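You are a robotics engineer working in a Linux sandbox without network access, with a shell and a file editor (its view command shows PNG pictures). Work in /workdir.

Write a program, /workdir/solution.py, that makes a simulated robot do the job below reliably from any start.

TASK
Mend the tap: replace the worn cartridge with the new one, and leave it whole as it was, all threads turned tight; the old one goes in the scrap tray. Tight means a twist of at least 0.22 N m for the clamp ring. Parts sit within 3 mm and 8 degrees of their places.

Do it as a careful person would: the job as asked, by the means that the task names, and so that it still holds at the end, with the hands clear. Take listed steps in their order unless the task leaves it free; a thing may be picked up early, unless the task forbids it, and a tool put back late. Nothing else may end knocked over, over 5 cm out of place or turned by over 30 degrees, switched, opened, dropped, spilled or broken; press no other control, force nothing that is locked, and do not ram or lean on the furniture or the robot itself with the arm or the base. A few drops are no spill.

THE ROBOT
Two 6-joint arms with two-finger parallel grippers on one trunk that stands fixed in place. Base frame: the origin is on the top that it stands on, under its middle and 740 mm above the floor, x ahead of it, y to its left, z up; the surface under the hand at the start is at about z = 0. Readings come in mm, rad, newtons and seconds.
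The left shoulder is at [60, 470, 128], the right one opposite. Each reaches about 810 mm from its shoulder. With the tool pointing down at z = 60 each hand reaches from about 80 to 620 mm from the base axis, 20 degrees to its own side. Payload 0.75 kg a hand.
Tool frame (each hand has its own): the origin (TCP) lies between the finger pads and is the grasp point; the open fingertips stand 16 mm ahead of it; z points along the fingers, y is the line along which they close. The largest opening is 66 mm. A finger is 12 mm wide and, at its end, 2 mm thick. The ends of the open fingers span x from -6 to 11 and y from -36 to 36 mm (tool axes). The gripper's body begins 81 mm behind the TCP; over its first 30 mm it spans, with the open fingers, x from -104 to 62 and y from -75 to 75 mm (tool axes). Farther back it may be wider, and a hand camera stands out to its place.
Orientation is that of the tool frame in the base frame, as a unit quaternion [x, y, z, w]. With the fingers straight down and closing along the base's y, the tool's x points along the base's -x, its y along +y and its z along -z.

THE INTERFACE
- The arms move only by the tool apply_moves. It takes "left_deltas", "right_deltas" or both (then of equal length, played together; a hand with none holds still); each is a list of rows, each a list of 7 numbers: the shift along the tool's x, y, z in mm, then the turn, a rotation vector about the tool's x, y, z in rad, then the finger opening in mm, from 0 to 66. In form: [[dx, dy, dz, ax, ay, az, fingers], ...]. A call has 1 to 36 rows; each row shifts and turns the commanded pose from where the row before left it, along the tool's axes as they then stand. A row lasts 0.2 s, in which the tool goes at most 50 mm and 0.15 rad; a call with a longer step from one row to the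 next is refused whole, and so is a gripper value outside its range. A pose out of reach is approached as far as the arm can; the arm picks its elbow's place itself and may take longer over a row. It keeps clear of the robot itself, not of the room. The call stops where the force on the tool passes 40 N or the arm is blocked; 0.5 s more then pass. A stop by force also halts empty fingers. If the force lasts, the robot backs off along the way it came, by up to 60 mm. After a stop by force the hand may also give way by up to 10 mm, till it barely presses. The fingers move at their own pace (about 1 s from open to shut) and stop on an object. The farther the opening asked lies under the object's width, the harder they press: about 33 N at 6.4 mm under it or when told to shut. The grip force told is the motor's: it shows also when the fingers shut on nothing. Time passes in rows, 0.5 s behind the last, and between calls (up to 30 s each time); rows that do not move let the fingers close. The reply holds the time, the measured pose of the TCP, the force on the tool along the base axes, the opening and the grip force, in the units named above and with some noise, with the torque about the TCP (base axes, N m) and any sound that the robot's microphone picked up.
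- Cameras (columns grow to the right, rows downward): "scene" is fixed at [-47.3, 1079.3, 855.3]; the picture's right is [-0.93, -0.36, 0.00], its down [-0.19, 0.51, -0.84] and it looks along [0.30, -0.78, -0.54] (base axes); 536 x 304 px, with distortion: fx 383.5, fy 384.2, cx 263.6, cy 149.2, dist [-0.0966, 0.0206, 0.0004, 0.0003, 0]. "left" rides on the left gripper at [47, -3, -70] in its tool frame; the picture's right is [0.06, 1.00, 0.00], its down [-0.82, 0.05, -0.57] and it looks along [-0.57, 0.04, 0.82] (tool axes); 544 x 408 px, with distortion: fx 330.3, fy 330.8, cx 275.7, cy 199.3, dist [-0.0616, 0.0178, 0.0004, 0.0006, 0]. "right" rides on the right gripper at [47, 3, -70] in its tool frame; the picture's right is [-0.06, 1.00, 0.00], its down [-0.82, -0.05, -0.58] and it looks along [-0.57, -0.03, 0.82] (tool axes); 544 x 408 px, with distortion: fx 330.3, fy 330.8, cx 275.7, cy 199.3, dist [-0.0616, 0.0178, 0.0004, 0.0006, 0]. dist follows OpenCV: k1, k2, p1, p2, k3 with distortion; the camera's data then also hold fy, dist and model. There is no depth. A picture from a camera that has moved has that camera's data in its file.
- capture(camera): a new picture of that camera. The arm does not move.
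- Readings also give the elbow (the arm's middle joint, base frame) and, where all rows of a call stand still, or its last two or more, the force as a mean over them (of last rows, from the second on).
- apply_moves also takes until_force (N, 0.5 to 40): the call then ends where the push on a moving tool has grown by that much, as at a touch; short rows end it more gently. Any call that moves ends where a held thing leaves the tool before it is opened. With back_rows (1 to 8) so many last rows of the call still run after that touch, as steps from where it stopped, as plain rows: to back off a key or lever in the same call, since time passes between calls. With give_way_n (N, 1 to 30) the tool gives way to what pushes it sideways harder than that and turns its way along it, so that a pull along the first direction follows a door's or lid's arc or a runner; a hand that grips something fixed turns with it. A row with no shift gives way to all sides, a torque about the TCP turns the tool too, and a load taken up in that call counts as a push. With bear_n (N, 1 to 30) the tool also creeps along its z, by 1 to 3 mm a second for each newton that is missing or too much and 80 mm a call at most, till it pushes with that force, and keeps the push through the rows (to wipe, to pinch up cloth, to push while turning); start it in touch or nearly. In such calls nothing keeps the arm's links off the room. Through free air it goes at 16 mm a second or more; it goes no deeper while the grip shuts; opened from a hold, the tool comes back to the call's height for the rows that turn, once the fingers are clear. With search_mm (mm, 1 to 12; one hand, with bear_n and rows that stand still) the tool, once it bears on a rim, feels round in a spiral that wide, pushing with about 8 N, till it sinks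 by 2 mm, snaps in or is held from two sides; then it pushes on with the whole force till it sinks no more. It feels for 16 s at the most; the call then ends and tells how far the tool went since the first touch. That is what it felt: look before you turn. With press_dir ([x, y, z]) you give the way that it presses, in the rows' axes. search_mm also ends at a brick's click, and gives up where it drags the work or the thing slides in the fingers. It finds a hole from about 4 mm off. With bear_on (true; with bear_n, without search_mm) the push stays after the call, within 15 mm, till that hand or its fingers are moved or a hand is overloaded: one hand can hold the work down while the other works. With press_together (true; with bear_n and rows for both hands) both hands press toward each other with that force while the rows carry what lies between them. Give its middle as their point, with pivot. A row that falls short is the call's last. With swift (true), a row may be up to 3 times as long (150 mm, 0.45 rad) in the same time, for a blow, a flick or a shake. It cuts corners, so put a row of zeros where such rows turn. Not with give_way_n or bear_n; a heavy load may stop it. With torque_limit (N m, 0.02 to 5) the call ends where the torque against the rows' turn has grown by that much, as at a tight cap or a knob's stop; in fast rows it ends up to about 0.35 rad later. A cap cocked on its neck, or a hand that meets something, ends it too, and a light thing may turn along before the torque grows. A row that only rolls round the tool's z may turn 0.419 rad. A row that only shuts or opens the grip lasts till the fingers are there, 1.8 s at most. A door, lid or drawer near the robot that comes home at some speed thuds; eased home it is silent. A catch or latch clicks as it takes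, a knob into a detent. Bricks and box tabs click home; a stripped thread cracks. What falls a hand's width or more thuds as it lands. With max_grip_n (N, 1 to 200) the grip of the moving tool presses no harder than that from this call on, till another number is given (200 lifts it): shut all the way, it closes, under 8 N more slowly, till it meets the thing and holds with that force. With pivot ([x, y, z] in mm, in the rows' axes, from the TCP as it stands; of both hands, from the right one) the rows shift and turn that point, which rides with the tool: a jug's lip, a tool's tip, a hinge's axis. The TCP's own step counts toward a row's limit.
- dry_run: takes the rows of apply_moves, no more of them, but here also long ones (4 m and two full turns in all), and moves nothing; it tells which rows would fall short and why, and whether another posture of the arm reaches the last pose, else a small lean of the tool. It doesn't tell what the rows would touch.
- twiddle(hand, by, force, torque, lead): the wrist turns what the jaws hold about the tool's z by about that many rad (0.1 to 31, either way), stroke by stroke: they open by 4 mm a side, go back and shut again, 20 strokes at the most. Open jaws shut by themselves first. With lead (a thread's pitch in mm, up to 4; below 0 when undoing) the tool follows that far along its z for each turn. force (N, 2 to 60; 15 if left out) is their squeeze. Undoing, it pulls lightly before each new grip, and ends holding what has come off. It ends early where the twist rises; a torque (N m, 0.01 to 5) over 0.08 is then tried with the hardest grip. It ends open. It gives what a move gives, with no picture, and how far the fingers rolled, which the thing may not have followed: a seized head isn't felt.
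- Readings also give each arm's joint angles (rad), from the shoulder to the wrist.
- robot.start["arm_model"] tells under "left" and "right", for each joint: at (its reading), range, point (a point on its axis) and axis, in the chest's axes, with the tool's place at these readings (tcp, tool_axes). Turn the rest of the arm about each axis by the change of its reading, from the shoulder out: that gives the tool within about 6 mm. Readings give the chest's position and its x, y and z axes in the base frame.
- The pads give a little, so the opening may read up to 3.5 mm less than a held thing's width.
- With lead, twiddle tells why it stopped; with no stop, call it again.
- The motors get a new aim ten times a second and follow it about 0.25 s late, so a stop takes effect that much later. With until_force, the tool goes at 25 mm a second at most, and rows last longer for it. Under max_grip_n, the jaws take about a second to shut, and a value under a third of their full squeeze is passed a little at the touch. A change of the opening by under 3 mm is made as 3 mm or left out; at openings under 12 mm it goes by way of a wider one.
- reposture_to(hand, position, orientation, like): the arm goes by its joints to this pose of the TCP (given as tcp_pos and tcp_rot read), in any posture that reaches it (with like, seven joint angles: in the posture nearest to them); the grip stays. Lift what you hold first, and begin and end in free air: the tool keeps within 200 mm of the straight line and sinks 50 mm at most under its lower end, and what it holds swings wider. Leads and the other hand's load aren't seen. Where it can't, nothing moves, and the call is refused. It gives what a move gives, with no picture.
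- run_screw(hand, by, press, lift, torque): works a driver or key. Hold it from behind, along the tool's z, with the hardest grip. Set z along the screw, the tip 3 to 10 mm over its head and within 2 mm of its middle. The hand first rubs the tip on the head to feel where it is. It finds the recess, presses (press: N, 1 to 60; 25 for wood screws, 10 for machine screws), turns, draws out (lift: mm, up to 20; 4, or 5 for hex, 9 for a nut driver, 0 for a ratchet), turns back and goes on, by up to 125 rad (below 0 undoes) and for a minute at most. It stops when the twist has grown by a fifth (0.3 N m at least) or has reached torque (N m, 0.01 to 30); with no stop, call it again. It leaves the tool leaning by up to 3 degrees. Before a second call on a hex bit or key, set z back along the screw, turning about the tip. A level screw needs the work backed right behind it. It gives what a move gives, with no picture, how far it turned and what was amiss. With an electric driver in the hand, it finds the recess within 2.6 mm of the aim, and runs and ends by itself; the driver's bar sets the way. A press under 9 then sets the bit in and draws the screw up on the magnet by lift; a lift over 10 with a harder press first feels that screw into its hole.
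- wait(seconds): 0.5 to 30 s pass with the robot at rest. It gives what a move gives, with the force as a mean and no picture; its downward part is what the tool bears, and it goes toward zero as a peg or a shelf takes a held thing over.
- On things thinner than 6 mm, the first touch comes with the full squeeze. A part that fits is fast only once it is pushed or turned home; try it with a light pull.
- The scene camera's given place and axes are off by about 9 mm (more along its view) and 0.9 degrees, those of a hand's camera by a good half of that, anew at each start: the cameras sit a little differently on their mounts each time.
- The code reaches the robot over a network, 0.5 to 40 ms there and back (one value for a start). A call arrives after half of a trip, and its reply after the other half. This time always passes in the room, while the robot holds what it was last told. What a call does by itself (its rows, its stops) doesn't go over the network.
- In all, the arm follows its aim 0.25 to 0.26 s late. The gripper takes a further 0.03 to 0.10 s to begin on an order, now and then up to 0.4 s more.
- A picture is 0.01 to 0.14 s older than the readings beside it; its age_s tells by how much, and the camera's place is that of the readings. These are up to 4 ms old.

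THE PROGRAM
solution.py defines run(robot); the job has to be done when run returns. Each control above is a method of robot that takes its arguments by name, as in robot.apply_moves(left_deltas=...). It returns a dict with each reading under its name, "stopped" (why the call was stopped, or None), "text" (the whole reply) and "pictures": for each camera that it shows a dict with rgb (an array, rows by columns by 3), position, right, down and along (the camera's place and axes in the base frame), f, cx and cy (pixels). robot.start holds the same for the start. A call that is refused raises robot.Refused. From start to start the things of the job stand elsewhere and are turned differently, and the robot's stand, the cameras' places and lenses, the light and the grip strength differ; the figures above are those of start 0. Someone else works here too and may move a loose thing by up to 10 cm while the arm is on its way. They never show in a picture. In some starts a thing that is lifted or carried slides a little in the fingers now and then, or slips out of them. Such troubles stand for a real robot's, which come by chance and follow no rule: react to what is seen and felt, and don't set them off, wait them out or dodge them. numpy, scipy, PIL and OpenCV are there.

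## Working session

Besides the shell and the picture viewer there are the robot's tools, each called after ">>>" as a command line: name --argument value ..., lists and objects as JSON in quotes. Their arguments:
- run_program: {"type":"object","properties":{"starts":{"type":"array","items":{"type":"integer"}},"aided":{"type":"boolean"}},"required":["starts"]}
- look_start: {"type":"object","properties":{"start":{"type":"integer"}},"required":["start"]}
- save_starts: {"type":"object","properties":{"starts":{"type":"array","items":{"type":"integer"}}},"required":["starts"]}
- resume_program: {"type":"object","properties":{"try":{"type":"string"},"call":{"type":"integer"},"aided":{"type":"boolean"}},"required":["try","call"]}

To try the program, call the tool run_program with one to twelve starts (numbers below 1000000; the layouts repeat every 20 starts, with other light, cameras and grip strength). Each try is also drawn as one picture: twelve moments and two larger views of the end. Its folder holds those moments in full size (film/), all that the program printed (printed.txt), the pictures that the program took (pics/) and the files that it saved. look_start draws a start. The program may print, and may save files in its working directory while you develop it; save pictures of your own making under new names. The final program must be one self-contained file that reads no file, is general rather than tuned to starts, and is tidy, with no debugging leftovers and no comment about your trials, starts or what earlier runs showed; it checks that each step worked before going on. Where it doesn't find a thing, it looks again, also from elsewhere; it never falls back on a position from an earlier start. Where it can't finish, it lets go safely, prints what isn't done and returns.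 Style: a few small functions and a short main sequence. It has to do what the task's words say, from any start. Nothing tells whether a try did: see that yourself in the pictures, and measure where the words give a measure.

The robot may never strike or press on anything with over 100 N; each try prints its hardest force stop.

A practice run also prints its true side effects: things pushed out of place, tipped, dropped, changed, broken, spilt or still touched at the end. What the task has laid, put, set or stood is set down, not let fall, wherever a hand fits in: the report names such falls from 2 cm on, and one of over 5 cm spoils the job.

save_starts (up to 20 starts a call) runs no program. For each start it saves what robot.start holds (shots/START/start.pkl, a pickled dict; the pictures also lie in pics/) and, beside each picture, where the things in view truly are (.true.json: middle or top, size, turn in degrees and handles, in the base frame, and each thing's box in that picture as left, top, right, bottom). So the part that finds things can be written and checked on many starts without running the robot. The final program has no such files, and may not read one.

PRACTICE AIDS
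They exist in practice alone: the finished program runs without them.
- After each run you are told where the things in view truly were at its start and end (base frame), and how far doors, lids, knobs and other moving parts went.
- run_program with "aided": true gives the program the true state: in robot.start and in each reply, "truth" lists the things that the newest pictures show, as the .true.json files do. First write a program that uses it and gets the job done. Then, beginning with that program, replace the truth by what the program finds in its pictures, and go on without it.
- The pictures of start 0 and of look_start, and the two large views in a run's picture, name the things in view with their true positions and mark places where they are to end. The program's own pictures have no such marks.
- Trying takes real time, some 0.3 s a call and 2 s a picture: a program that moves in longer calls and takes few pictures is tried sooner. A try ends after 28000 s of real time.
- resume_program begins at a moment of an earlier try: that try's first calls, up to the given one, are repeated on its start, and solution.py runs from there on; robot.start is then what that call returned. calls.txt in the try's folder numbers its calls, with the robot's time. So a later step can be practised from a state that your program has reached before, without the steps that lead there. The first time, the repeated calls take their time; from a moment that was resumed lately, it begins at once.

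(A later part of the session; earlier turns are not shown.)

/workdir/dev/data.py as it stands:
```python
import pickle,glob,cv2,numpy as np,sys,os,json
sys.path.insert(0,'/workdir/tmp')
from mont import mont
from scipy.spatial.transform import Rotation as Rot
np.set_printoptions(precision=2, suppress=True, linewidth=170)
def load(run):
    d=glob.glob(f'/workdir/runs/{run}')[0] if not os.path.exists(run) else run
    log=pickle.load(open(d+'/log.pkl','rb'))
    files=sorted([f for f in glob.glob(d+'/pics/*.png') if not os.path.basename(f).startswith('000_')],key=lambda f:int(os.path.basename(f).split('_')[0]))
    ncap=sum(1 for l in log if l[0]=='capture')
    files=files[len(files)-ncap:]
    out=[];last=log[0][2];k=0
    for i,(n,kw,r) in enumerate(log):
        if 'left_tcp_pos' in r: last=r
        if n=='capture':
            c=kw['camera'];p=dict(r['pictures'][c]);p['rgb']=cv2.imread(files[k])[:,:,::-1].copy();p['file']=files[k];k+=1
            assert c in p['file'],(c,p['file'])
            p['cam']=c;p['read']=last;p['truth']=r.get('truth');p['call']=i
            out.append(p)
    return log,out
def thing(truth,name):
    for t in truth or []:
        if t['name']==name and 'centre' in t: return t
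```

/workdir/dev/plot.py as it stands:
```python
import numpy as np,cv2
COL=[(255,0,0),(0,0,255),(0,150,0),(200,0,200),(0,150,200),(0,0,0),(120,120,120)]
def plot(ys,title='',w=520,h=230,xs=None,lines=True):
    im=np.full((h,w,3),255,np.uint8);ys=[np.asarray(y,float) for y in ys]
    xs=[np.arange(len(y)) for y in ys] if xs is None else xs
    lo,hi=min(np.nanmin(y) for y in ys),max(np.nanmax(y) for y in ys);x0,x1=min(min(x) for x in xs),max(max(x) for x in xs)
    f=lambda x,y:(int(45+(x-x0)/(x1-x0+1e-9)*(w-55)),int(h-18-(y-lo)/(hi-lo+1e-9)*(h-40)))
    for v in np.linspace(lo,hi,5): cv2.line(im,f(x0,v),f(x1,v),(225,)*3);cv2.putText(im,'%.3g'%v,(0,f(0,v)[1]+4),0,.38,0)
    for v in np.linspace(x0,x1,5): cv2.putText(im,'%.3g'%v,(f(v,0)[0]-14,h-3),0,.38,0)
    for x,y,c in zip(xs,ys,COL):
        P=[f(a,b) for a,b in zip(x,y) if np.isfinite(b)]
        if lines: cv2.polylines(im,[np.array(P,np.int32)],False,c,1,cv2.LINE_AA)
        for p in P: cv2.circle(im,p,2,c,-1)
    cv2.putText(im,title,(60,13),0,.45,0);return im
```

```bash
cd /workdir && cat src/g_work.py; cat b.sh d.sh s.sh
```

```text
# ------------------------------------------------------------------ seeing

def locate(view, part, reach, rise=3., spin=.15, tilt=0., least=SEEN):
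    """Looks for the part near where it was; tells whether it is there."""
    even = part.shape.round and not lies(part.pose)
    spread = (reach, reach, rise, tilt, tilt, 0 if even else spin)
    pose, score = fit_shape(view, part.looks(part.pose), part.pose, spread)
    report(view.arm, part, 'locate', pose, score)  #DEV
    if score > least:
        part.pose = pose
    return score > least


def search(view, part, place, reach):
    """Looks for a loose part around a place, however it stands or lies; tells whether it is there."""
    guesses = [part.resting(place * (1, 1, 0), turn(UP * yaw) @ turn((0, tilt, 0)))
               for tilt in np.radians(part.tilts) for yaw in np.arange(4) * np.pi / 2]
    fits = [fit_shape(view, part.looks(guess), guess, (reach, reach, 0, 0, 0, .9)) for guess in guesses]
    pose, score = max(fits, key=lambda fit: fit[1] + .08 * abs(fit[0][2, 2]))  # flat drawings pass for lying parts
    print('   search', np.array([f[1] for f in fits])); report(view.arm, part, 'search %d' % np.degrees(tilt_of(pose)), pose, score)  #DEV
    if score > SEEN:
        part.pose = pose
    return score > SEEN


def check_load(arm):
    """Looks how the load sits between the fingers; gives the view."""
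    part, view = arm.load, arm.look()
    spread = np.array([6, 1, 8, .01, .25, 0 if part.shape.round else .12])
    for scale in (1, 2.5):
        pose, score = fit_shape(view, part.shape, arm.pose @ arm.held, scale * spread, arm.pose[:3, :3])
        report(arm, part, 'held', pose, score)  #DEV
        if score > .8 * SEEN:
            part.pose, arm.held = pose, inverse(arm.pose) @ pose
            return view
    raise Failed(f"the {part.name} is not properly in the fingers")


def ground_is(view, part, place, colour):
    """Whether what shows of the ground around a place has that colour."""
    ground = view.colour(colour)
    view.blot(ground, carry(part.pose, part.shape.hull))
    cells = np.vstack([circle(radius, place) for radius in np.arange(part.shape.radius + 10, 0, -4)])
    seen = sample(ground, view.project(cells[~view.behind_fingers(cells)]))
    print('   ground', colour, (seen < .5).sum(), np.isfinite(seen).sum())  #DEV
    return (seen < .5).sum() < .15 * np.isfinite(seen).sum() + 5


def look_down(bench, arm, place, offset, yaw=None):
    """Looks down at a place from an offset: forward, to the shoulder's side and up."""
    heading = turn(UP * (arm.bearing(place) + 1.2 * arm.sign if yaw is None else yaw))
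    eye = place * (1, 1, 0) + heading @ np.multiply(offset, (1, arm.sign, 1))
    goal = arm.in_reach(aim_camera(arm, eye, eye + heading @ (.4, 0, -1)))
    travel(bench, arm, raised(goal, np.clip(bench.headroom(arm, [goal])[0] + 15, 0, 100)))
    return arm.look()


def look_closer(bench, arm, part):
    """Looks at a part again; along its axis if it lies, which tells its top from its foot."""
    for _ in range(3):
        axis = part.pose[:3, 2]
        x, y, _ = -axis * np.sign(axis @ arm.inward(part.place))
        view = look_down(bench, arm, part.middle, (-100, 0, 160), np.arctan2(y, x) if lies(part.pose) else None)
        if not search(view, part, part.middle, 35):
            break
        if abs(axis @ part.pose[:3, 2]) > .9:
            return True
    return False


def find(bench, arm, part):
    """Finds a loose part, looking at further places until it shows."""
    last, arm.opening = part.middle, 66.
    around = [place for place in [*circle(90, last, 4)[1:], *circle(220, last, 8)[1:]]
              if 200 < arm.distance(place) < REACH + 80]
    for place in [last] + around:
        view = look_down(bench, arm, place, (-30, 0, 270))
        bench.note(view)
        if tilt_of(part.pose) < .01 and locate(view, part, 10, 0, .8, least=SURE):
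            return
        if search(view, part, place, 120) and look_closer(bench, arm, part):
            return
    part.pose = frame(last * (1, 1, 0))
    raise Failed(f"the {part.name} is nowhere to be seen")


def bulge(view, pose):
    """By how many mm the blue body sticks out where a cartridge at this pose has its key."""
    ray, blue = grid(4, 1.5, .25, 29.) - (18, 0, 0), view.colour("blue")
    radii = [8 * sample(blue, view.project(carry(pose @ upright(0, angle), ray))).mean() for angle in (-.45, 0, .45)]
    return radii @ np.array([-.5, 1, -.5])


def find_key(bench, arm, part):
    """Turns the cartridge's pose to the side on which its key shows from straight above."""
    for height in (200, 180, 230):
        view = look_down(bench, arm, part.place, (0, 0, height))
        if not locate(view, part, 10, spin=.8):
            raise Failed(f"the {part.name} is no longer where it was")
        options = [part.pose @ upright(0, k * np.pi / 2) for k in range(4)]
        bulges = [bulge(view, option) for option in options]
        print('   key', np.array(bulges))  #DEV
        part.pose = options[np.argmax(bulges)]
        if np.diff(np.sort(bulges))[-1] > .9:
            return
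    raise Failed("the cartridge's key does not show")


def find_tray(bench, arm):
    """Finds the scrap tray, looking past the load if there is one; gives the view."""
    arm.opening, offset = (0., (-15, 165, 380)) if arm.load else (66., (-30, 0, 330))
    for shift in ((0, 0), (0, 0), (-70, 0), (70, 0), (0, 50), (0, -80), (-20, 0)):
        view = look_down(bench, arm, bench.tray, np.add(offset, (*shift, 0)))
        print('   tray', spot_tray(bench, view), bench.tray, tp(arm.robot, 'tray'))  #DEV
        if spot_tray(bench, view):
            bench.note(view)
            return view
    raise Failed("the scrap tray is nowhere to be seen")


def in_tray(bench, arm):
    """Looks whether the worn cartridge is in the scrap tray."""
    return any(width > 15 and np.linalg.norm(middle - bench.tray) < 45
               for middle, _, width in patches(find_tray(bench, arm), "wood", 30))


# ---------------------------------------------------------------- handling

def awkwardness(bench, arm, hands, part):
    """For each pose of the hand, how much it lacks in room, in reach and in the wrist's travel."""
    short = [np.linalg.norm(arm.in_reach(hand) - hand) for hand in hands]
    wound = [abs(arm.unwound(hand) - arm.bearing(hand[:3, 3])) > 2.8 for hand in hands]
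    return np.maximum(bench.headroom(arm, hands, part), 0) + 10 * np.array(short) + 500 * np.array(wound)


def choose_grip(bench, arm, part):
    """The hand's pose on a loose part that has room, for the left hand also at the tap.
    On a tumbled part the hand leans toward the part's top."""
    leans = max(tilt_of(part.pose) - LEAN, 0) + np.array([0, .3, .6, .9])
    options = [(yaw, lean) for yaw in np.radians(part.turns) for lean in (*leans, *-leans)]
    grips = [grasp(part.grip, yaw, lean) for yaw, lean in options]
    hands = np.array([part.pose @ grip for grip in grips])
    costs = np.abs(options) @ (1, 80) + 300 * abs(hands[:, 2, 1]) + awkwardness(bench, arm, hands, part)
    costs += [35 * (lean < -.5) for _, lean in options]  # the camera would see only its flank
    if arm is bench.left and not leans[0]:
        costs += [500 * (abs(arm.unwound(grip) - arm.bearing(np.zeros(3))) > 2.85) for grip in grips]
    print('   grip', np.array(options[costs.argmin()]), '%.1f' % costs.min())  #DEV
    return grips[costs.argmin()]


def close_on(arm, part):
    arm.fingers(0)
    if not arm.holds(part):
        raise Failed(f"the fingers do not close on the {part.name}")
    arm.load, arm.held = part, inverse(arm.pose) @ part.pose
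    arm.held[1, 3] = 0
    check_load(arm)


def pick_up(bench, arm, part):
    """Grips a loose part, looking again at each stage of the way down."""
    if part is bench.new and not lies(part.pose):
        find_key(bench, arm, part)
    arm.fingers(part.width + 26)
    grip = choose_grip(bench, arm, part)
    travel(bench, arm, raised(part.pose @ grip @ frame((0, 0, -25)), 20))
    for _ in range(5):
        if not locate(arm.look(), part, 8):
            raise Failed(f"the {part.name} is no longer where it was")
        miss = gap(arm.pose, part.pose @ grip)
        if np.hypot(*miss[:2]) < 1.8 and abs(miss[2]) < 2.5:
            close_on(arm, part)
            arm.shift(UP * 50, 12)
            return
        arm.settle(part.pose @ grip, 1.2, 2)
    raise Failed(f"the hand does not get to the {part.name}")


def lower(arm, depth, push, step=3.):
    """Sinks by up to depth until the hand bears with that push, and eases off; tells whether it did."""
    top, free, asked = arm.place[2], arm.force[2], 0
    while top - arm.place[2] < depth and asked < depth + 2 * push:
        asked += step
        if not arm.shift(-UP * step, step / 2):
            return True
        st(arm, '   lower')  #DEV
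        if arm.force[2] - free > push or "snap" in str(arm.reply.get("heard")):
            return arm.shift(UP * max(asked - top + arm.place[2], 0), 6)
    return False


def let_go(arm):
    """Opens the fingers and draws them up clear of what they held."""
    arm.load = None
    arm.fingers(arm.width + 24)
    arm.shift(UP * 50, 12)


def landing(bench, arm, place):
    """The pose in which to let go of the load at a place: as upright as the hand can hold it."""
    lean = np.arctan2(arm.held[0, 2], -arm.held[2, 2])
    tilt = turn(arm.held[1, :3] * (np.clip(lean, -LEAN, LEAN) - lean))
    poses = [arm.load.resting(place, turn(UP * yaw) @ tilt) for yaw in np.radians(range(0, 360, 30))]
    hands = [pose @ inverse(arm.held) for pose in poses]
    spins = np.array([abs(arm.unwound(hand) - arm.unwound(arm.pose)) for hand in hands])
    return poses[np.argmin(awkwardness(bench, arm, hands, arm.load) + 3 * spins)]


def set_down(bench, arm, place, colour):
    """Stands the load at a place if the ground there has that colour; tells whether it did."""
    part, goal = arm.load, landing(bench, arm, place)
    for height in (70, 25):
        travel(bench, arm, raised(goal, height) @ inverse(arm.held))
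        if not ground_is(check_load(arm), part, place, colour):
            return False
    arm.settle(raised(goal, 8) @ inverse(arm.held), 4, 3, 3)
    landed = lower(arm, 20, 4)
    check_load(arm)
    if not landed or np.linalg.norm(gap(part.pose, goal)[:3] / (15, 15, 7)) > 1:
        return False
    let_go(arm)
    part.pose = frame((*part.place[:2], goal[2, 3]), goal[:3, :3])
    return True


def onto_table(bench, arm, arms):
    """Stands the load on a free spot that the given arms reach."""
    for _ in range(4):
        spot = bench.free_spot(arm.load, arms, (-30, 130, 0) if arms == (bench.left,) else (-60, -120, 0))
        if set_down(bench, arm, spot, "table"):
            return
        bench.bare &= bench.distance(spot) > 15
    raise Failed(f"the {arm.load.name} finds no place on the table")


def into_tray(bench, arm):
    """Stands the load in the scrap tray; tells whether this arm can."""
    for _ in range(4):
        if bench.arm_for(bench.tray, arm) is not arm:
            return False
        find_tray(bench, arm)
        spot = bench.tray + UP * 4 + arm.inward(bench.tray) * np.clip(arm.distance(bench.tray) - REACH, 0, 18)
        if bench.arm_for(bench.tray, arm) is arm and set_down(bench, arm, spot, "red"):
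            return True
    raise Failed(f"the {arm.load.name} does not go into the tray")


# ------------------------------------------------------------ work on the tap

def grip_on_tap(bench, arm, part):
    """Grips a part where it sits on the tap."""
    arm.fingers(part.width + 26)
    arm.roll_to(0)
    arm.settle(grasp(part.place[2] + part.grip), 1.2, 2)
    if locate(arm.look(), part, 3, 4, tilt=.03) and part is bench.shroud:
        arm.centre_on(part)
    close_on(arm, part)


def twist(arm):
    return -arm.torque @ arm.reading[:3, 2]


def ring_stroke(arm, ring, way, **options):
    """Grips the ring anew and turns it by one sweep of the wrist; way is 1 to undo, -1 to do up."""
    yaw = arm.bearing(np.zeros(3)) - way * SWEEP / 2
    arm.fingers(60)
    arm.roll_to(yaw)
    arm.go(hand_down(UP * (ring.seat + 2 + ring.grip), yaw) @ frame((-1, 0, 0)), 2)
    arm.fingers(0)
    st(arm, '   stroke')  #DEV
    if not arm.holds(ring):
        raise Failed("the fingers do not close on the ring")
    return arm.play([[0, 0, -.06 * way, 0, 0, -way * SWEEP / 30, 0]] * 30, **options)


def unscrew(bench, arm, ring):
    """Undoes the ring until a light pull lifts it."""
    for strokes in (5, 1, 2, 2):
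        for _ in range(strokes):
            ring_stroke(arm, ring, 1)
        ring.pose = frame(UP * (ring.seat + ring.proud))
        grip_on_tap(bench, arm, ring)
        height = arm.place[2]
        for _ in range(6):
            arm.shift(UP * 6, 3)
            st(arm, '   pull')  #DEV
            if arm.place[2] > height + 6:
                return
            if arm.force[2] < -16:
                break
        arm.load = None
    raise Failed("the ring does not come undone")


def take_off(bench, arm, part):
    """Lifts a part off the tap."""
    arm.fingers(part.width + 26)
    part.pose = frame(UP * part.seat)
    for x, z, yaw in ((2.5, 55, 0), (-15, 70, -.7), (10, 45, .5)):
        travel(bench, arm, hand_down((x, 0, part.seat + part.grip + z), yaw))
        if locate(arm.look(), part, 4, 8, tilt=.05):
            break
    else:
        part.pose = frame()
        raise Failed(f"the {part.name} does not show on the tap")
    if part is bench.ring:
        unscrew(bench, arm, part)
    else:
        grip_on_tap(bench, arm, part)
    for _ in range(3):
        arm.shift(UP * (part.clear + 4 - (arm.pose @ arm.held)[2, 3]), 6)
        st(arm, '   lift')  #DEV
        check_load(arm)
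        if part.place[2] > part.clear - 8:
            return
    raise Failed(f"the {part.name} does not come off")


def ease_on(arm, offset):
    """Feels the load down onto the tap with a light push; tells whether it got all the way."""
    part = arm.load
    rest = part.seat + part.proud
    check_load(arm)
    arm.settle(frame(offset + UP * (part.entry + 7)) @ inverse(arm.held))
    free, stalls = arm.force[2], 0
    while stalls < 3:
        height = arm.place[2]
        ahead = min((arm.pose @ arm.held)[2, 3] - rest + 6, 12)
        if not arm.wobble_down(np.clip(ahead - (arm.force[2] - free), 0, 12), 2 + stalls, twist=.04):
            break
        st(arm, '   wobble')  #DEV
        check_load(arm)
        if part.place[2] < rest + 2.5:
            return True
        stalls += height - arm.place[2] < 2
    return False


def tighten(arm, ring):
    """Does the ring up until it stops, and then on to a measured twist."""
    drag, arm.load = [], None
    for _ in range(8):
        if ring_stroke(arm, ring, -1, torque_limit=.3):
            drag.append(twist(arm))
            continue
        for _ in range(10):
            arm.play([[0, 0, 0, 0, 0, .02, 0]] + arm.still(2))
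            st(arm, '   tight %.2f %s' % (twist(arm), np.array(drag)))  #DEV
            if twist(arm) > np.median(drag or [.1]) + TIGHT:
                return let_go(arm)
    raise Failed("the ring does not come tight")


def press_home(arm, part):
    """Pushes a part onto its seat: with the fingertips on its top, or else in the grip."""
    if part.press:
        let_go(arm)
        arm.fingers(part.press)
        arm.settle(grasp(part.seat + part.shape.height + 26), 1.2, 4)
    if not lower(arm, 16, 28 if part.proud else 14, 4):
        raise Failed(f"the hand does not get to bear on the {part.name}")
    if arm.load:
        let_go(arm)
    else:
        arm.shift(UP * 30, 12)
    if part.proud and "snap" not in arm.sounds:
        raise Failed(f"the {part.name} has not snapped home")


def put_on(bench, arm):
    """Fits the load on the tap, makes it fast and checks that it sits."""
    part, arm.sounds = arm.load, ""
    travel(bench, arm, frame(UP * (part.clear + 5)) @ inverse(arm.held))
    for offset in np.array([(0, 0, 0), (-1.2, 1.2, 0), (1.2, 1.2, 0), (-1.2, -1.2, 0), (1.2, -1.2, 0)]):
        if ease_on(arm, offset):
            break
        arm.shift(UP * (part.entry + 25 - part.place[2]), 8)
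    else:
        arm.shift(UP * (part.clear - part.entry - 15), 8)
        raise Failed(f"the {part.name} does not go on")
    part.pose = frame(UP * part.seat)
    (tighten if part is bench.ring else press_home)(arm, part)
    arm.fingers(66)
    arm.roll_to(0)
    arm.settle(grasp(part.seat + part.grip + 12), 2, 4, 2)
    if not (locate(arm.look(), part, 2, 8, .2, .1) and abs(part.place[2] - part.seat) < 3
            and np.linalg.norm(turn_of(part.pose)) < .12):
        raise Failed(f"the {part.name} does not sit right")


# ----------------------------------------------------------------- the job

def fetch(bench, part, wanted):
    """Takes up a part squarely, with the wanted arm if it is in its reach; gives the arm that has it."""
    if part.on_tap():
        make_way(bench, bench.right)
        take_off(bench, bench.left, part)
        return bench.left
    for _ in range(5):
        arm = bench.arm_for(part.place, wanted)
        make_way(bench, bench.other(arm))
        find(bench, arm, part)
        if bench.arm_for(part.place, arm) is arm or arm.distance(part.place) < REACH + 10:
            pick_up(bench, arm, part)
            if np.pi - tilt_of(arm.held) < .2:
                return arm
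            onto_table(bench, arm, (arm,))
    raise Failed(f"the {part.name} does not come to stand within reach")


def to_table(bench, part):
    """Sets a part aside. Like each step, it tells whether the part has arrived."""
    arm = fetch(bench, part, bench.left)
    onto_table(bench, arm, (arm,))
    return True


def to_tray(bench, part):
    """Stands a part in the scrap tray, or on the way there, where the other arm reaches it."""
    arm = bench.arm_for(bench.tray, bench.left)
    if np.linalg.norm(part.place - bench.tray) > 45:
        arm = fetch(bench, part, arm)
        if not into_tray(bench, arm):
            onto_table(bench, arm, bench.arms)
            return False
    make_way(bench, bench.other(arm))
    if in_tray(bench, arm):
        return True
    find(bench, arm, part)
    return False


def to_tap(bench, part):
    """Fits a part on the tap, or stands it on the way there, where the left arm reaches it."""
    arm = fetch(bench, part, bench.left)
    if arm is bench.left:
        put_on(bench, arm)
    else:
        onto_table(bench, arm, bench.arms)
    return arm is bench.left


def free_hand(bench, arm):
    """Frees a hand of the work; what it still holds off the tap goes down on the table."""
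    part, arm.load = arm.load, None
    if part:
        arm.fingers(0)
        part.pose = arm.pose @ arm.held
        if arm.holds(part) and not (part.on_tap() and part.place[2] < part.entry - 4):
            arm.load = part
            onto_table(bench, arm, (arm,))
    if part or arm.place[2] < 220:
        let_go(arm)


def put_down_blindly(bench, arm):
    """Lowers a load that has found no place until it rests, and lets go."""
    if arm.load:
        lower(arm, arm.place[2], 14, 5)
        let_go(arm)


def bring(bench, step, part):
    """Repeats a step until the part is where it belongs."""
    for _ in range(9):
        print('BRING', part.name, step.__name__)  #DEV
        try:
            for arm in bench.arms:
                free_hand(bench, arm)
            if step(bench, part):
                return
        except Failed as trouble:
            print(f"Trying again: {trouble}.")
            TROUBLES.append(trouble)  #DEV
            if len(TROUBLES) > 5: raise  #DEV
    raise Failed(f"the {part.name} could not be brought to its place")


def withdraw(bench, arm):
    """Leaves a hand empty and clear of the work."""
    for move in (free_hand, put_down_blindly, make_way):
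        try:
            move(bench, arm)
        except Failed as trouble:
            print(f"While clearing the {arm.side} hand: {trouble}.")


def run(robot):
    bench = Bench(robot)
    steps = [(to_table, bench.lever, "take off the lever"),
             (to_table, bench.shroud, "take off the shroud"),
             (to_table, bench.ring, "unscrew the clamp ring"),
             (to_tray, bench.worn, "put the worn cartridge in the scrap tray"),
             (to_tap, bench.new, "seat the new cartridge"),
             (to_tap, bench.ring, "screw the clamp ring tight"),
             (to_tap, bench.shroud, "refit the shroud"),
             (to_tap, bench.lever, "refit the lever"),
             (to_tray, bench.worn, "check the scrap tray")]
    try:
        restore(bench, steps)  #DEV
        survey(bench)
        while steps:
            keep(bench, steps)  #DEV
            bring(bench, *steps[0][:2])
            steps.pop(0)
        print("The tap is mended.")
    except Failed as trouble:
        print(f"Stopped, as {trouble}. Not done:", "; ".join(text for _, _, text in steps))
    for arm in bench.arms:
        withdraw(bench, arm)
#!/bin/bash
# b.sh exp.py [state.pkl]
cd /workdir
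{ cat src/[a-y]_*.py dev/devutil.py; [ -n "$2" ] && echo "BLOB='$(base64 -w0 $2)'"; cat $1 dev/rec.py; } > solution.py
python3 -c "import ast;ast.parse(open('solution.py').read())"
#!/bin/bash
cat /workdir/runs/$1*/dev.txt | sed 's/  */ /g; s/\[ /[/g; s/ \]/]/g; s/ T \[[^]]*\]//; s/ gf .*//; s/ t [0-9.]* p / /' | cut -c1-${2:-190}
#!/bin/bash
./d.sh $1 200 | grep -v -E 'wobble|tight|stroke|settle|lower|search \[|KEEP' | sed 's/np.float64//g; s/\([0-9]\.[0-9][0-9]\)[0-9]*/\1/g; s/ yaw -\?0 | true//' | cut -c1-${2:-125}
```

```bash
cd /workdir && cat dev/v.py dev/rec.py dev/devutil.py; cat tmp/t20.py; ls runs | tail -20
```

```text
VERB=True

# ---- dev recorder ----
import pickle as _pk
class _Rec:
    def __init__(s, robot):
        s._r=robot; s.Refused=robot.Refused; s.start=robot.start; s.log=[('start',{},s._slim(robot.start))]; s.truth=None
    def _slim(s,r):
        r=dict(r); r['pictures']={c:{k:v for k,v in p.items() if k!='rgb'} for c,p in r.get('pictures',{}).items()}; return r
    def __getattr__(s,name):
        def f(**kw):
            r=getattr(s._r,name)(**kw); s.log.append((name,kw,s._slim(r))); CALLS[0]=len(s.log)-1
            if name=='capture' and 'truth' in r: s.truth=r['truth']
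            if TAP0[0] is None:
                for t in r.get('truth') or []:
                    if t['name']=='chrome shroud': TAP0[0]=np.array(t['centre'])*[1,1,0]
            if r.get('stopped') or r.get('heard'): print('      !!',(r.get('stopped') or '')[:110],r.get('heard') or '')
            return r
        return f
_run=run
import builtins as _b
def run(robot):
    global print
    for c in ('left','right'): robot.start.setdefault('pictures',{}).setdefault(c,dict(right=[1,0,0],down=[0,1,0],along=[0,0,1],position=[0,0,0]))
    rec=_Rec(robot)
    _f=open('dev.txt','w')
    def print(*a,**k):
        _b.print('[%d]'%(len(rec.log)-1),*a,file=_f,flush=True)
        if str(a[0]).startswith(('Trying','Stopped')): _b.print(len(rec.log)-1,a[0][:90])
    try: _run(rec)
    finally: _pk.dump(rec.log,open('log.pkl','wb')); _pk.dump((FITS,TAP0[0]),open('fits.pkl','wb'))
np.set_printoptions(precision=2, suppress=True, linewidth=200)
def show(c): return '%s %s'%(c[:3],np.degrees(c[3:6]))
def st(a,tag=''):
    P=a.pose; yaw=np.arctan2(-P[0,1],P[1,1]); t=turn_of(P[:3,:3]@hand_down((0,0,0),yaw)[:3,:3].T)
    extra=[l for l in a.reply['text'].split('\n') if not l.startswith(('left_','right_','chest','time_s','left joints','right joints'))]
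    print(tag,a.side[0],'t',a.reply['time_s'],'p',a.place,'tilt',np.degrees(t[:2]),'yaw %.1f'%np.degrees(yaw),'F',a.force,'T',a.torque,'w',a.width,'gf',a.reply[a.side+'_gripper_force'],*[e.replace('the force on the tool changed by as much as was asked','force').replace("; the commanded pose now lies on the row's line, as far along as the tool got",'') for e in extra])
TAP0=[None]
def tr(robot,*names):
    if robot.truth is None: return
    if TAP0[0] is None: TAP0[0]=np.array([t for t in robot.start['truth'] if t['name']=='chrome shroud'][0]['centre'])*[1,1,0]
    for t in robot.truth:
        if 'centre' in t and (any(n in t['name'] for n in names) or not names): print('   TRUE',t['name'],np.array(t['centre'])-TAP0[0],'yaw',t['yaw'],'tilt',t['tilt'],t['foot_top_z'],t['size'] if not names else '')
def save_state(*arms):
    import pickle
    pickle.dump(([(a.errors,a.mount,a.sightings) for a in arms],TAP0[0]),open('state.pkl','wb'))
def load_state(blob,*arms):
    import pickle,base64
    S,TAP0[0]=pickle.loads(base64.b64decode(blob))
    for a,s in zip(arms,S): a.errors,a.mount,a.sightings=s
VERB=False
MID={'new':(-1.5,0,33.25),'worn':(-1.5,0,33.25),'lever':(-30,0,18),'shroud':(0,0,23),'ring':(0,0,17),'tray':(0,0,12.5)}
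def true_pose(truth,name,tap=None):
    for t in truth or []:
        if name in t['name'] and 'centre' in t:
            return upright(np.array(t['centre'])-(TAP0[0] if tap is None else tap),np.radians(t['yaw']+90))@frame(-np.array(MID[name])),t['tilt']
    return None,None
def tp(robot,name):
    P,t=true_pose(robot.truth,name)
    return 'none' if P is None else '%s yaw %.0f tilt %d'%(P[:3,3].round(1),np.degrees(turn_of(P)[2]),t)
def report(arm,part,what,pose,score):
    truth=getattr(arm.robot,'truth',None); s=''
    if truth and TAP0[0] is not None:
        T,tilt=true_pose(truth,part.name.split()[0])
        if T is not None: s='ERR %s yaw %.0f | true tilt %d'%((pose[:3,3]+pose[:3,:3]@MID[part.name.split()[0]]-carry(T,MID[part.name.split()[0]])).round(1),np.degrees(wrap(np.arctan2(pose[1,0],pose[0,0])-turn_of(T)[2]))*(len(part.turns)<9),tilt)
    print('  ',what,part.name.split()[0],arm.side[0],'%.2f'%score,pose[:3,3].round(1),'tilt',np.degrees(pose[:2,2]).round(1),s, 'hand %s'%(inverse(arm.pose)@pose)[:3,3].round(1) if what=='held' else '')
def keep(bench,steps):
    import pickle
    n=len(bench.left.robot.log)-1+BASE[0]
    pickle.dump(([(a.errors,a.mount,a.sightings) for a in bench.arms],TAP0[0]),open('state.pkl','wb'))
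    pickle.dump(dict(arms=[(a.errors,a.mount,a.sightings,a.opening) for a in bench.arms],tap=TAP0[0],poses=[p.pose for p in bench.parts],bare=np.packbits(bench.bare),tray=bench.tray,tc=np.packbits(bench.tray_cells),left=len(steps),n=n),open('keep_%d.pkl'%n,'wb'))
    print('KEEP',n)
    if len(steps)==9: cv2.imwrite('map.png',np.clip(bench.heights()*.8+30*(bench.heights()>0),0,255).astype(np.uint8)[::-1,::-1]); print('tray',bench.tray,'new',bench.new.pose[:3,3])
TROUBLES=[];BASE=[0];FITS=[];CALLS=[0]
def restore(bench,steps):
    import pickle,base64
    if 'BLOB' not in globals(): return False
    globals()['survey']=lambda b:None
    S=pickle.loads(base64.b64decode(BLOB)); TAP0[0]=S['tap']; BASE[0]=S['n']
    for a,s in zip(bench.arms,S['arms']): a.errors,a.mount,a.sightings,a.opening=s
    for p,q in zip(bench.parts,S['poses']): p.pose=q
    bench.bare=np.unpackbits(S['bare'])[:bench.bare.size].reshape(bench.bare.shape)>0; bench.tray=S['tray']; bench.tray_cells=np.unpackbits(S['tc'])[:bench.bare.size].reshape(bench.bare.shape)>0 if 'tc' in S else bench.distance(bench.tray)<75; del steps[:len(steps)-S['left']]
    return True
import sys;sys.path.insert(0,'/workdir/dev')
from S import *
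import time
b=Bench(FakeRobot(pickle.load(open('/workdir/shots/1/start.pkl','rb'))))
parts={p.shape.tag:p for p in b.parts}
from multiprocessing import Pool
def job(f):
    v=View(f['p'],*f['args']); part=parts[f['name']]; place=f['guess'][:3,3]*(1,1,0); t=time.time()
    guesses=[part.resting(place, turn(UP * yaw) @ turn((0, tilt, 0))) for tilt in np.radians(part.tilts) for yaw in np.arange(4) * np.pi / 2]
    fs=[fit_shape(v,part.shape,g,(120,120,0,0,0,.9)) for g in guesses]
    loc=fit_shape(v,part.shape,f['guess'],f['spread'])[1]
    pose,score=max(fs,key=lambda f:f[1]); T,tilt=f['true']
    err='' if T is None else '%s true tilt %d'%((carry(pose,MID[f['name']])-carry(T,MID[f['name']])).round(1),tilt)
    return '%s %d %s local %.2f %s tilt %d axis %s %s %.0fs'%(f['run'],f['call'],f['name'],loc,np.array([x[1] for x in fs]),round(np.degrees(tilt_of(pose))),pose[:2,2].round(1),err,time.time()-t)
J=[]
for r in sys.argv[1:]:
    J+=[f for f in fits(r) if f['spread'][0]==10 and f['spread'][2]==0]
cv2.setNumThreads(1)
with Pool(os.cpu_count()) as p:
    for l in p.imap(job,J): print(l,flush=True)
024_start125
024_start126
025_start127
025_start128
025_start129
025_start130
025_start131
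025_start132
025_start133
025_start134
025_start135
025_start136
025_start137
025_start138
026_start128
027_start128
028_start128
029_start128
030_start133
031_start133
```

```bash
cd /workdir && ./b.sh dev/v.py runs/030_start133/keep_326.pkl && tail -5 runs/030_start133/calls.txt; cat dev/topple.py
```

```text
435 870.0 s apply_moves
436 870.0 s capture
437 876.2 s apply_moves
438 876.2 s capture
439 884.1 s apply_moves
VERB=True
PLAN={'ring':1,'shroud':1,'new':1,'worn':1}
_bring=bring
def topple(bench,part,times):
    global choose_grip,landing,SEEN,ground_is
    cg,ld,gi=choose_grip,landing,ground_is; SEEN=.15; ground_is=lambda *a:True
    def choose_grip(bench,arm,part):
        l=tilt_of(part.pose)+LEAN
        options=[(yaw,lean) for yaw in np.radians(part.turns) for lean in (l,)]
        grips=[grasp(part.grip,yaw,lean) for yaw,lean in options]
        hands=np.array([part.pose@g for g in grips])
        costs=np.random.default_rng(int(part.place[1]**2)).random(len(hands))+300*abs(hands[:,2,1])+awkwardness(bench,arm,hands,part)
        print('   topple grip',options[costs.argmin()],costs.min())
        if costs.min()>25: raise Failed('no room to topple')
        return grips[costs.argmin()]
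    def landing(bench,arm,place):
        lean=np.arctan2(arm.held[0,2],-arm.held[2,2])
        sloping=arm.held[:3,:3].T@turn((0,np.sign(lean)*LEAN,0))@-UP
        now=(arm.pose@arm.held)[:3,:3]
        axes=Rotation.align_vectors([UP],[now@sloping])[0].as_matrix()@now
        poses=[arm.load.resting(place,turn(UP*a)@axes) for a in np.radians([0,30,-30,60,-60,90,-90,135,-135,180])]
        costs=awkwardness(bench,arm,[p@inverse(arm.held) for p in poses],arm.load)
        return poses[np.argmin(costs+np.arange(len(poses)))]
    try:
        for k in range(times):
            arm=bench.arm_for(part.place,bench.left); make_way(bench,bench.other(arm))
            print('TOPPLE',part.name); find(bench,arm,part); pick_up(bench,arm,part); onto_table(bench,arm,(arm,))
    finally: choose_grip,landing,ground_is=cg,ld,gi; SEEN=.26
    print('TOPPLED')
def bring(bench,step,part):
    n=part.name.split()[0]
    if step is not to_table and PLAN.get(n):
        if part.on_tap(): _bring(bench,to_table,part)
        topple(bench,part,PLAN.pop(n))
        keep(bench,[0]*{'worn':6,'new':5,'ring':4,'shroud':3}[n])
    _bring(bench,step,part)
```

>>> resume_program --try "030_start133" --call 326 --aided true

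```text
start 133: the program ran to its end; ended at 548 s after 56 calls; force stops 0; side effects: none; picture: runs/032_start133/film.png
truly, at the start (base frame, mm): new cartridge middle [275.0, 117.0, 33.0], turned 7.0 degrees; tap lever middle [270.0, 0.0, 157.0], turned -90.0 degrees; chrome shroud middle [300.0, 0.0, 115.0], turned -90.0 degrees; scrap tray middle [193.0, -197.0, 13.0], turned -51.0 degrees; leaflet middle [547.0, 146.0, 133.0], turned -97.0 degrees
truly, at the end (base frame, mm): new cartridge middle [288.0, 276.0, 33.0], turned -32.0 degrees; tap lever middle [205.0, 196.0, 18.0], turned -90.0 degrees; clamp ring middle [323.0, 191.0, 17.0], turned -167.0 degrees; chrome shroud middle [193.0, 110.0, 23.0], turned -90.0 degrees; worn cartridge middle [193.0, -198.0, 37.0], turned 79.0 degrees; scrap tray top [193.0, -197.0, 4.0], turned -51.0 degrees; scrap tray middle [193.0, -197.0, 13.0], turned -51.0 degrees; leaflet middle [547.0, 146.0, 133.0], turned -97.0 degrees
14 Trying again: the new cartridge is not properly in the fingers.
19 Trying again: the new cartridge is not properly in the fingers.
22 Trying again: the new cartridge is not properly in the fingers.
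25 Trying again: the new cartridge is not properly in the fingers.
28 Trying again: the new cartridge is not properly in the fingers.
31 Trying again: the new cartridge is not properly in the fingers.
31 Stopped, as the new cartridge is not properly in the fingers. Not done:
```

```bash
cd /workdir && ./d.sh 032 170 | head -70; cat tmp/mp.py
```

```text
[0] KEEP 326
[0] BRING new cartridge to_tap
[4] search [0.19 0.18 0.19 0.2 0.22 0.28 0.38 0.28]
[4] search 89 new l 0.38 [22.4 272.4 15.1] tilt [-57.1 -4.8] ERR [1.3 2.6 2.6] yaw 173 | true tilt 90 
[6] search [0.23 0.21 0.21 0.22 0.3 0.25 0.35 0.23]
[6] search 89 new l 0.35 [20.5 271.8 15.1] tilt [-57.1 -4.4] ERR [-0.6 2.3 2.6] yaw -144 | true tilt 90 
[7] grip [3.14 0.87] 72.8
[9] locate new l 0.35 [21.8 270.4 12.5] tilt [-57.1 -4.4] ERR [0.7 0.8 0.] yaw 175 | true tilt 90 
[11] settle 2 [0.31 -0.51 1.16] [-0.13 -0.09 0.24]
[12] locate new l 0.37 [22.5 270.6 13.7] tilt [-57.1 -4.9] ERR [1.3 0.8 1.2] yaw 138 | true tilt 90 
[14] held new l 0.19 [30.8 272.4 9.1] tilt [-56.8 -4.7] ERR [10. 1.7 -0.1] yaw 180 | true tilt 90 hand [-45.6 0.6 51.8]
[14] held new l 0.18 [34.7 272.6 9.4] tilt [-57.1 -4.1] ERR [13.6 2.2 -1.9] yaw 164 | true tilt 90 hand [-48.7 0.6 54.1]
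[14] Trying again: the new cartridge is not properly in the fingers.
[14] BRING new cartridge to_tap
[19] held new l 0.08 [-1.2 284.5 69.8] tilt [-10.2 -0.5] ERR [7.4 2.4 -6.2] yaw 126 | true tilt 14 hand [-44.7 2.2 44.9]
[19] held new l 0.12 [-0.8 283.6 55.2] tilt [-6.6 -1.9] ERR [9.9 0.7 -20.6] yaw 127 | true tilt 14 hand [-53.7 2.4 56.5]
[19] Trying again: the new cartridge is not properly in the fingers.
[19] BRING new cartridge to_tap
[22] held new l 0.10 [-6.9 273.5 66.4] tilt [-6.9 -0.4] ERR [7.5 0.3 -8.4] yaw 123 | true tilt 9 hand [-46.7 -0.3 45.5]
[22] held new l 0.13 [-10.3 278.9 57.1] tilt [0.3 -12.] ERR [8.3 -0.8 -18.3] yaw 133 | true tilt 9 hand [-50.1 5.3 54.6]
[22] Trying again: the new cartridge is not properly in the fingers.
[22] BRING new cartridge to_tap
[25] held new l 0.08 [-7.6 274.4 67.] tilt [-7.5 -1.6] ERR [7.5 0.5 -6.8] yaw 125 | true tilt 9 hand [-46.4 0.1 44.9]
[25] held new l 0.09 [-6.4 274.4 53.2] tilt [-9.6 -0.7] ERR [7.5 1. -20.8] yaw 123 | true tilt 9 hand [-56.4 0.4 54.7]
[25] Trying again: the new cartridge is not properly in the fingers.
[25] BRING new cartridge to_tap
[28] held new l 0.08 [-9.2 273.9 68.4] tilt [-5. -0.1] ERR [7.4 0.8 -5.3] yaw 122 | true tilt 9 hand [-44.2 -1. 44.9]
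[28] held new l 0.15 [-9.3 275.3 52.8] tilt [-2.9 -1.5] ERR [8.5 1.4 -20.9] yaw 122 | true tilt 9 hand [-54.2 0.5 56.8]
[28] Trying again: the new cartridge is not properly in the fingers.
[28] BRING new cartridge to_tap
[31] held new l 0.10 [-7. 276.1 65.7] tilt [-7.6 -2.] ERR [7.1 1. -8.2] yaw 124 | true tilt 9 hand [-46.9 0. 45.4]
[31] held new l 0.15 [-7.9 277.9 53.] tilt [-4.5 -3.8] ERR [8. 1.7 -20.8] yaw 124 | true tilt 9 hand [-54.4 1.9 55.7]
[31] Trying again: the new cartridge is not properly in the fingers.
[31] Stopped, as the new cartridge is not properly in the fingers. Not done: seat the new cartridge; screw the clamp ring tight; refit the shroud; refit the lever; check 
[34] held new l 0.08 [-7.6 275.4 67.] tilt [-7.6 -2.1] ERR [7.5 1.2 -6.8] yaw 123 | true tilt 9 hand [-46.2 0. 44.8]
[34] held new l 0.14 [-9. 276.6 53.] tilt [-3.5 -2.6] ERR [8.4 2.2 -20.8] yaw 125 | true tilt 9 hand [-54.2 1.3 56.4]
[34] While clearing the left hand: the new cartridge is not properly in the fingers.
[35] lower l [-13.01 274.74 129.9] tilt [-0.2 39.83] yaw -0.6 F [9.2 -4.1 0.5] w 10.9
[36] lower l [-13.17 274.81 126.71] tilt [-0.48 39.46] yaw -0.4 F [5.6 -3. 1.9] w 10.9
[37] lower l [-13.29 274.45 123.95] tilt [-0.68 39.24] yaw -0.5 F [2.2 -1.2 2.9] w 10.9
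[38] lower l [-13.22 274.29 120.08] tilt [-0.93 38.99] yaw -0.4 F [1.5 0.4 4.8] w 10.9
[39] lower l [-14.09 274.55 115.08] tilt [-0.91 38.99] yaw -0.4 F [0.7 -0.1 4.3] w 10.9
[40] lower l [-14.07 274.32 110.59] tilt [-0.86 39.1] yaw -0.6 F [1. -1.2 3.8] w 10.9
[41] lower l [-14.37 274.59 105.29] tilt [-0.85 39.09] yaw -0.6 F [1. -1.8 3.2] w 10.9
[42] lower l [-14.29 274.46 100.21] tilt [-0.86 38.99] yaw -0.5 F [0.9 -0.5 4.] w 10.9
[43] lower l [-14.21 274.8 95.54] tilt [-0.85 38.99] yaw -0.5 F [1.2 -0.7 4.8] w 10.9
[44] lower l [-14.86 274.97 90.35] tilt [-0.84 39.1] yaw -0.6 F [0.7 -1.2 3.3] w 10.9
[45] lower l [-14.44 274.91 85.56] tilt [-0.79 38.99] yaw -0.7 F [1.4 -1. 4.3] w 10.9
[46] lower l [-14.56 275.48 81.25] tilt [-0.78 38.99] yaw -0.7 F [0.7 -1. 4.5] w 10.9
[47] lower l [-15.18 276.27 75.47] tilt [-0.79 38.99] yaw -0.6 F [1.4 -0.6 3.7] w 10.9
[48] lower l [-14.73 276.01 70.1] tilt [-0.78 39.1] yaw -0.6 F [0.6 -0.2 3.7] w 10.9
[49] lower l [-15.12 276.55 66.41] tilt [-0.73 39.1] yaw -0.8 F [1.7 -1. 3.6] w 10.9
[50] lower l [-15.05 276.5 61.13] tilt [-0.85 39.] yaw -0.8 F [1. -1.4 3.5] w 10.9
[51] lower l [-15.09 277.14 59.24] tilt [-0.8 39.] yaw -0.9 F [2.5 -1.2 9.8] w 10.9
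import sys;sys.path.insert(0,'/workdir/dev')
from data import *
# mp.py cols scale crop run:call,call ...
ims=[];lab=[];crop=list(map(int,sys.argv[3].split(','))) if ',' in sys.argv[3] else None
if os.path.exists('/workdir/tmp/a.png'): os.remove('/workdir/tmp/a.png')
for a in sys.argv[4:]:
    run,calls=a.split(':'); log,P=load(run)
    for c in calls.split(','):
        Q=[p for p in P if p['cam'][0]==c[-1]] if c[-1] in 'lr' else P; c=int(c.rstrip('lr'))
        p=min(Q,key=lambda p:abs(p['call']-c+.1)); im=p['rgb'][:,:,::-1]
        if crop: im=im[crop[1]:crop[1]+crop[3],crop[0]:crop[0]+crop[2]]
        ims.append(im); lab.append(run.replace('_start','/')+' %d'%p['call'])
mont(ims,'/workdir/tmp/a.png',int(sys.argv[1]),float(sys.argv[2]),lab)
```

```bash
cd /workdir && cat dev/S.py && nproc && sed -i 's/fit_shape(v,part.shape,g,(120/fit_shape(v,part.looks(g),g,(120/; s/if f\[.spread.\]\[0\]==10 and f\[.spread.\]\[2\]==0\]/if f["spread"][0]==10 and f["spread"][2]==0 and f["name"] in ("new","worn")]/' tmp/t20.py && tail -8 tmp/t20.py && time python3 tmp/t20.py 024 025 2>&1 | cut -c1-170
```

```text
import glob,sys
sys.path.insert(0,'/workdir/dev')
from data import *
from plot import plot
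for f in sorted(glob.glob('/workdir/src/[a-y]_*.py'))+['/workdir/dev/devutil.py']: exec(compile(open(f).read(),f,'exec'))
class FakeRobot:
    def __init__(s,start): s.start=start
def views(run,state='runs/009_start1/state.pkl'):
    log,P=load(run); S,TAP0[0]=pickle.load(open('/workdir/'+state,'rb'))
    start=log[0][2]
    if 'arm_model' not in start: start['arm_model']=pickle.load(open('/workdir/shots/1/start.pkl','rb'))['arm_model']
    for c in ('left','right'): start.setdefault('pictures',{}).setdefault(c,dict(right=[1,0,0],down=[0,1,0],along=[0,0,1],position=[0,0,0]))
    A={s:Arm(FakeRobot(start),s) for s in('left','right')}
    for a,s in zip(A.values(),S): a.errors,a.mount,a.sightings=s
    out={}
    for p in P:
        a=A[p['cam']]; a.read(p['read']); a.robot.capture=lambda camera:{'pictures':{camera:p}}
        v=a.look(); v.p=p; v.hand=a.pose; v.w=a.width; out[p['call']]=v
    return out
def fits(run):
    log,P=load(run); P={p['call']:p for p in P}; F,tap=pickle.load(open(glob.glob(f'/workdir/runs/{run}')[0]+'/fits.pkl','rb')); out=[]
    for c,n,guess,spread,axes,pose,hand,w in F:
        if c in P and np.ptp([f[5][0,3] for f in F if f[0]==c])==0:
            out.append(dict(run=run,call=c,name=n,guess=guess,spread=spread,axes=axes,p=P[c],args=(pose,hand,w),true=true_pose(P[c]['truth'],n,tap) if tap is not None else (None,None),held=not np.allclose(axes,np.eye(3))))
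    return out
def shapes():
    b=Bench(FakeRobot(pickle.load(open('/workdir/shots/1/start.pkl','rb')))); return {p.shape.tag:p.shape for p in b.parts}
2
    err='' if T is None else '%s true tilt %d'%((carry(pose,MID[f['name']])-carry(T,MID[f['name']])).round(1),tilt)
    return '%s %d %s local %.2f %s tilt %d axis %s %s %.0fs'%(f['run'],f['call'],f['name'],loc,np.array([x[1] for x in fs]),round(np.degrees(tilt_of(pose))),pose[:2,2].round(1),err,time.time()-t)
J=[]
for r in sys.argv[1:]:
    J+=[f for f in fits(r) if f["spread"][0]==10 and f["spread"][2]==0 and f["name"] in ("new","worn")]
cv2.setNumThreads(1)
with Pool(os.cpu_count()) as p:
    for l in p.imap(job,J): print(l,flush=True)
Traceback (most recent call last):
  File "/workdir/tmp/t20.py", line 17, in <module>
    J+=[f for f in fits(r) if f["spread"][0]==10 and f["spread"][2]==0 and f["name"] in ("new","worn")]
                   ~~~~^^^
  File "/workdir/dev/S.py", line 21, in fits
    log,P=load(run); P={p['call']:p for p in P}; F,tap=pickle.load(open(glob.glob(f'/workdir/runs/{run}')[0]+'/fits.pkl','rb')); out=[]
          ~~~~^^^^^
  File "/workdir/dev/data.py", line 7, in load
    d=glob.glob(f'/workdir/runs/{run}')[0] if not os.path.exists(run) else run
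      ~~~~~~~~~~~~~~~~~~~~~~~~~~~~~~~~~^^^
IndexError: list index out of range
real	0m0.634s
user	0m0.716s
sys	0m0.082s
```

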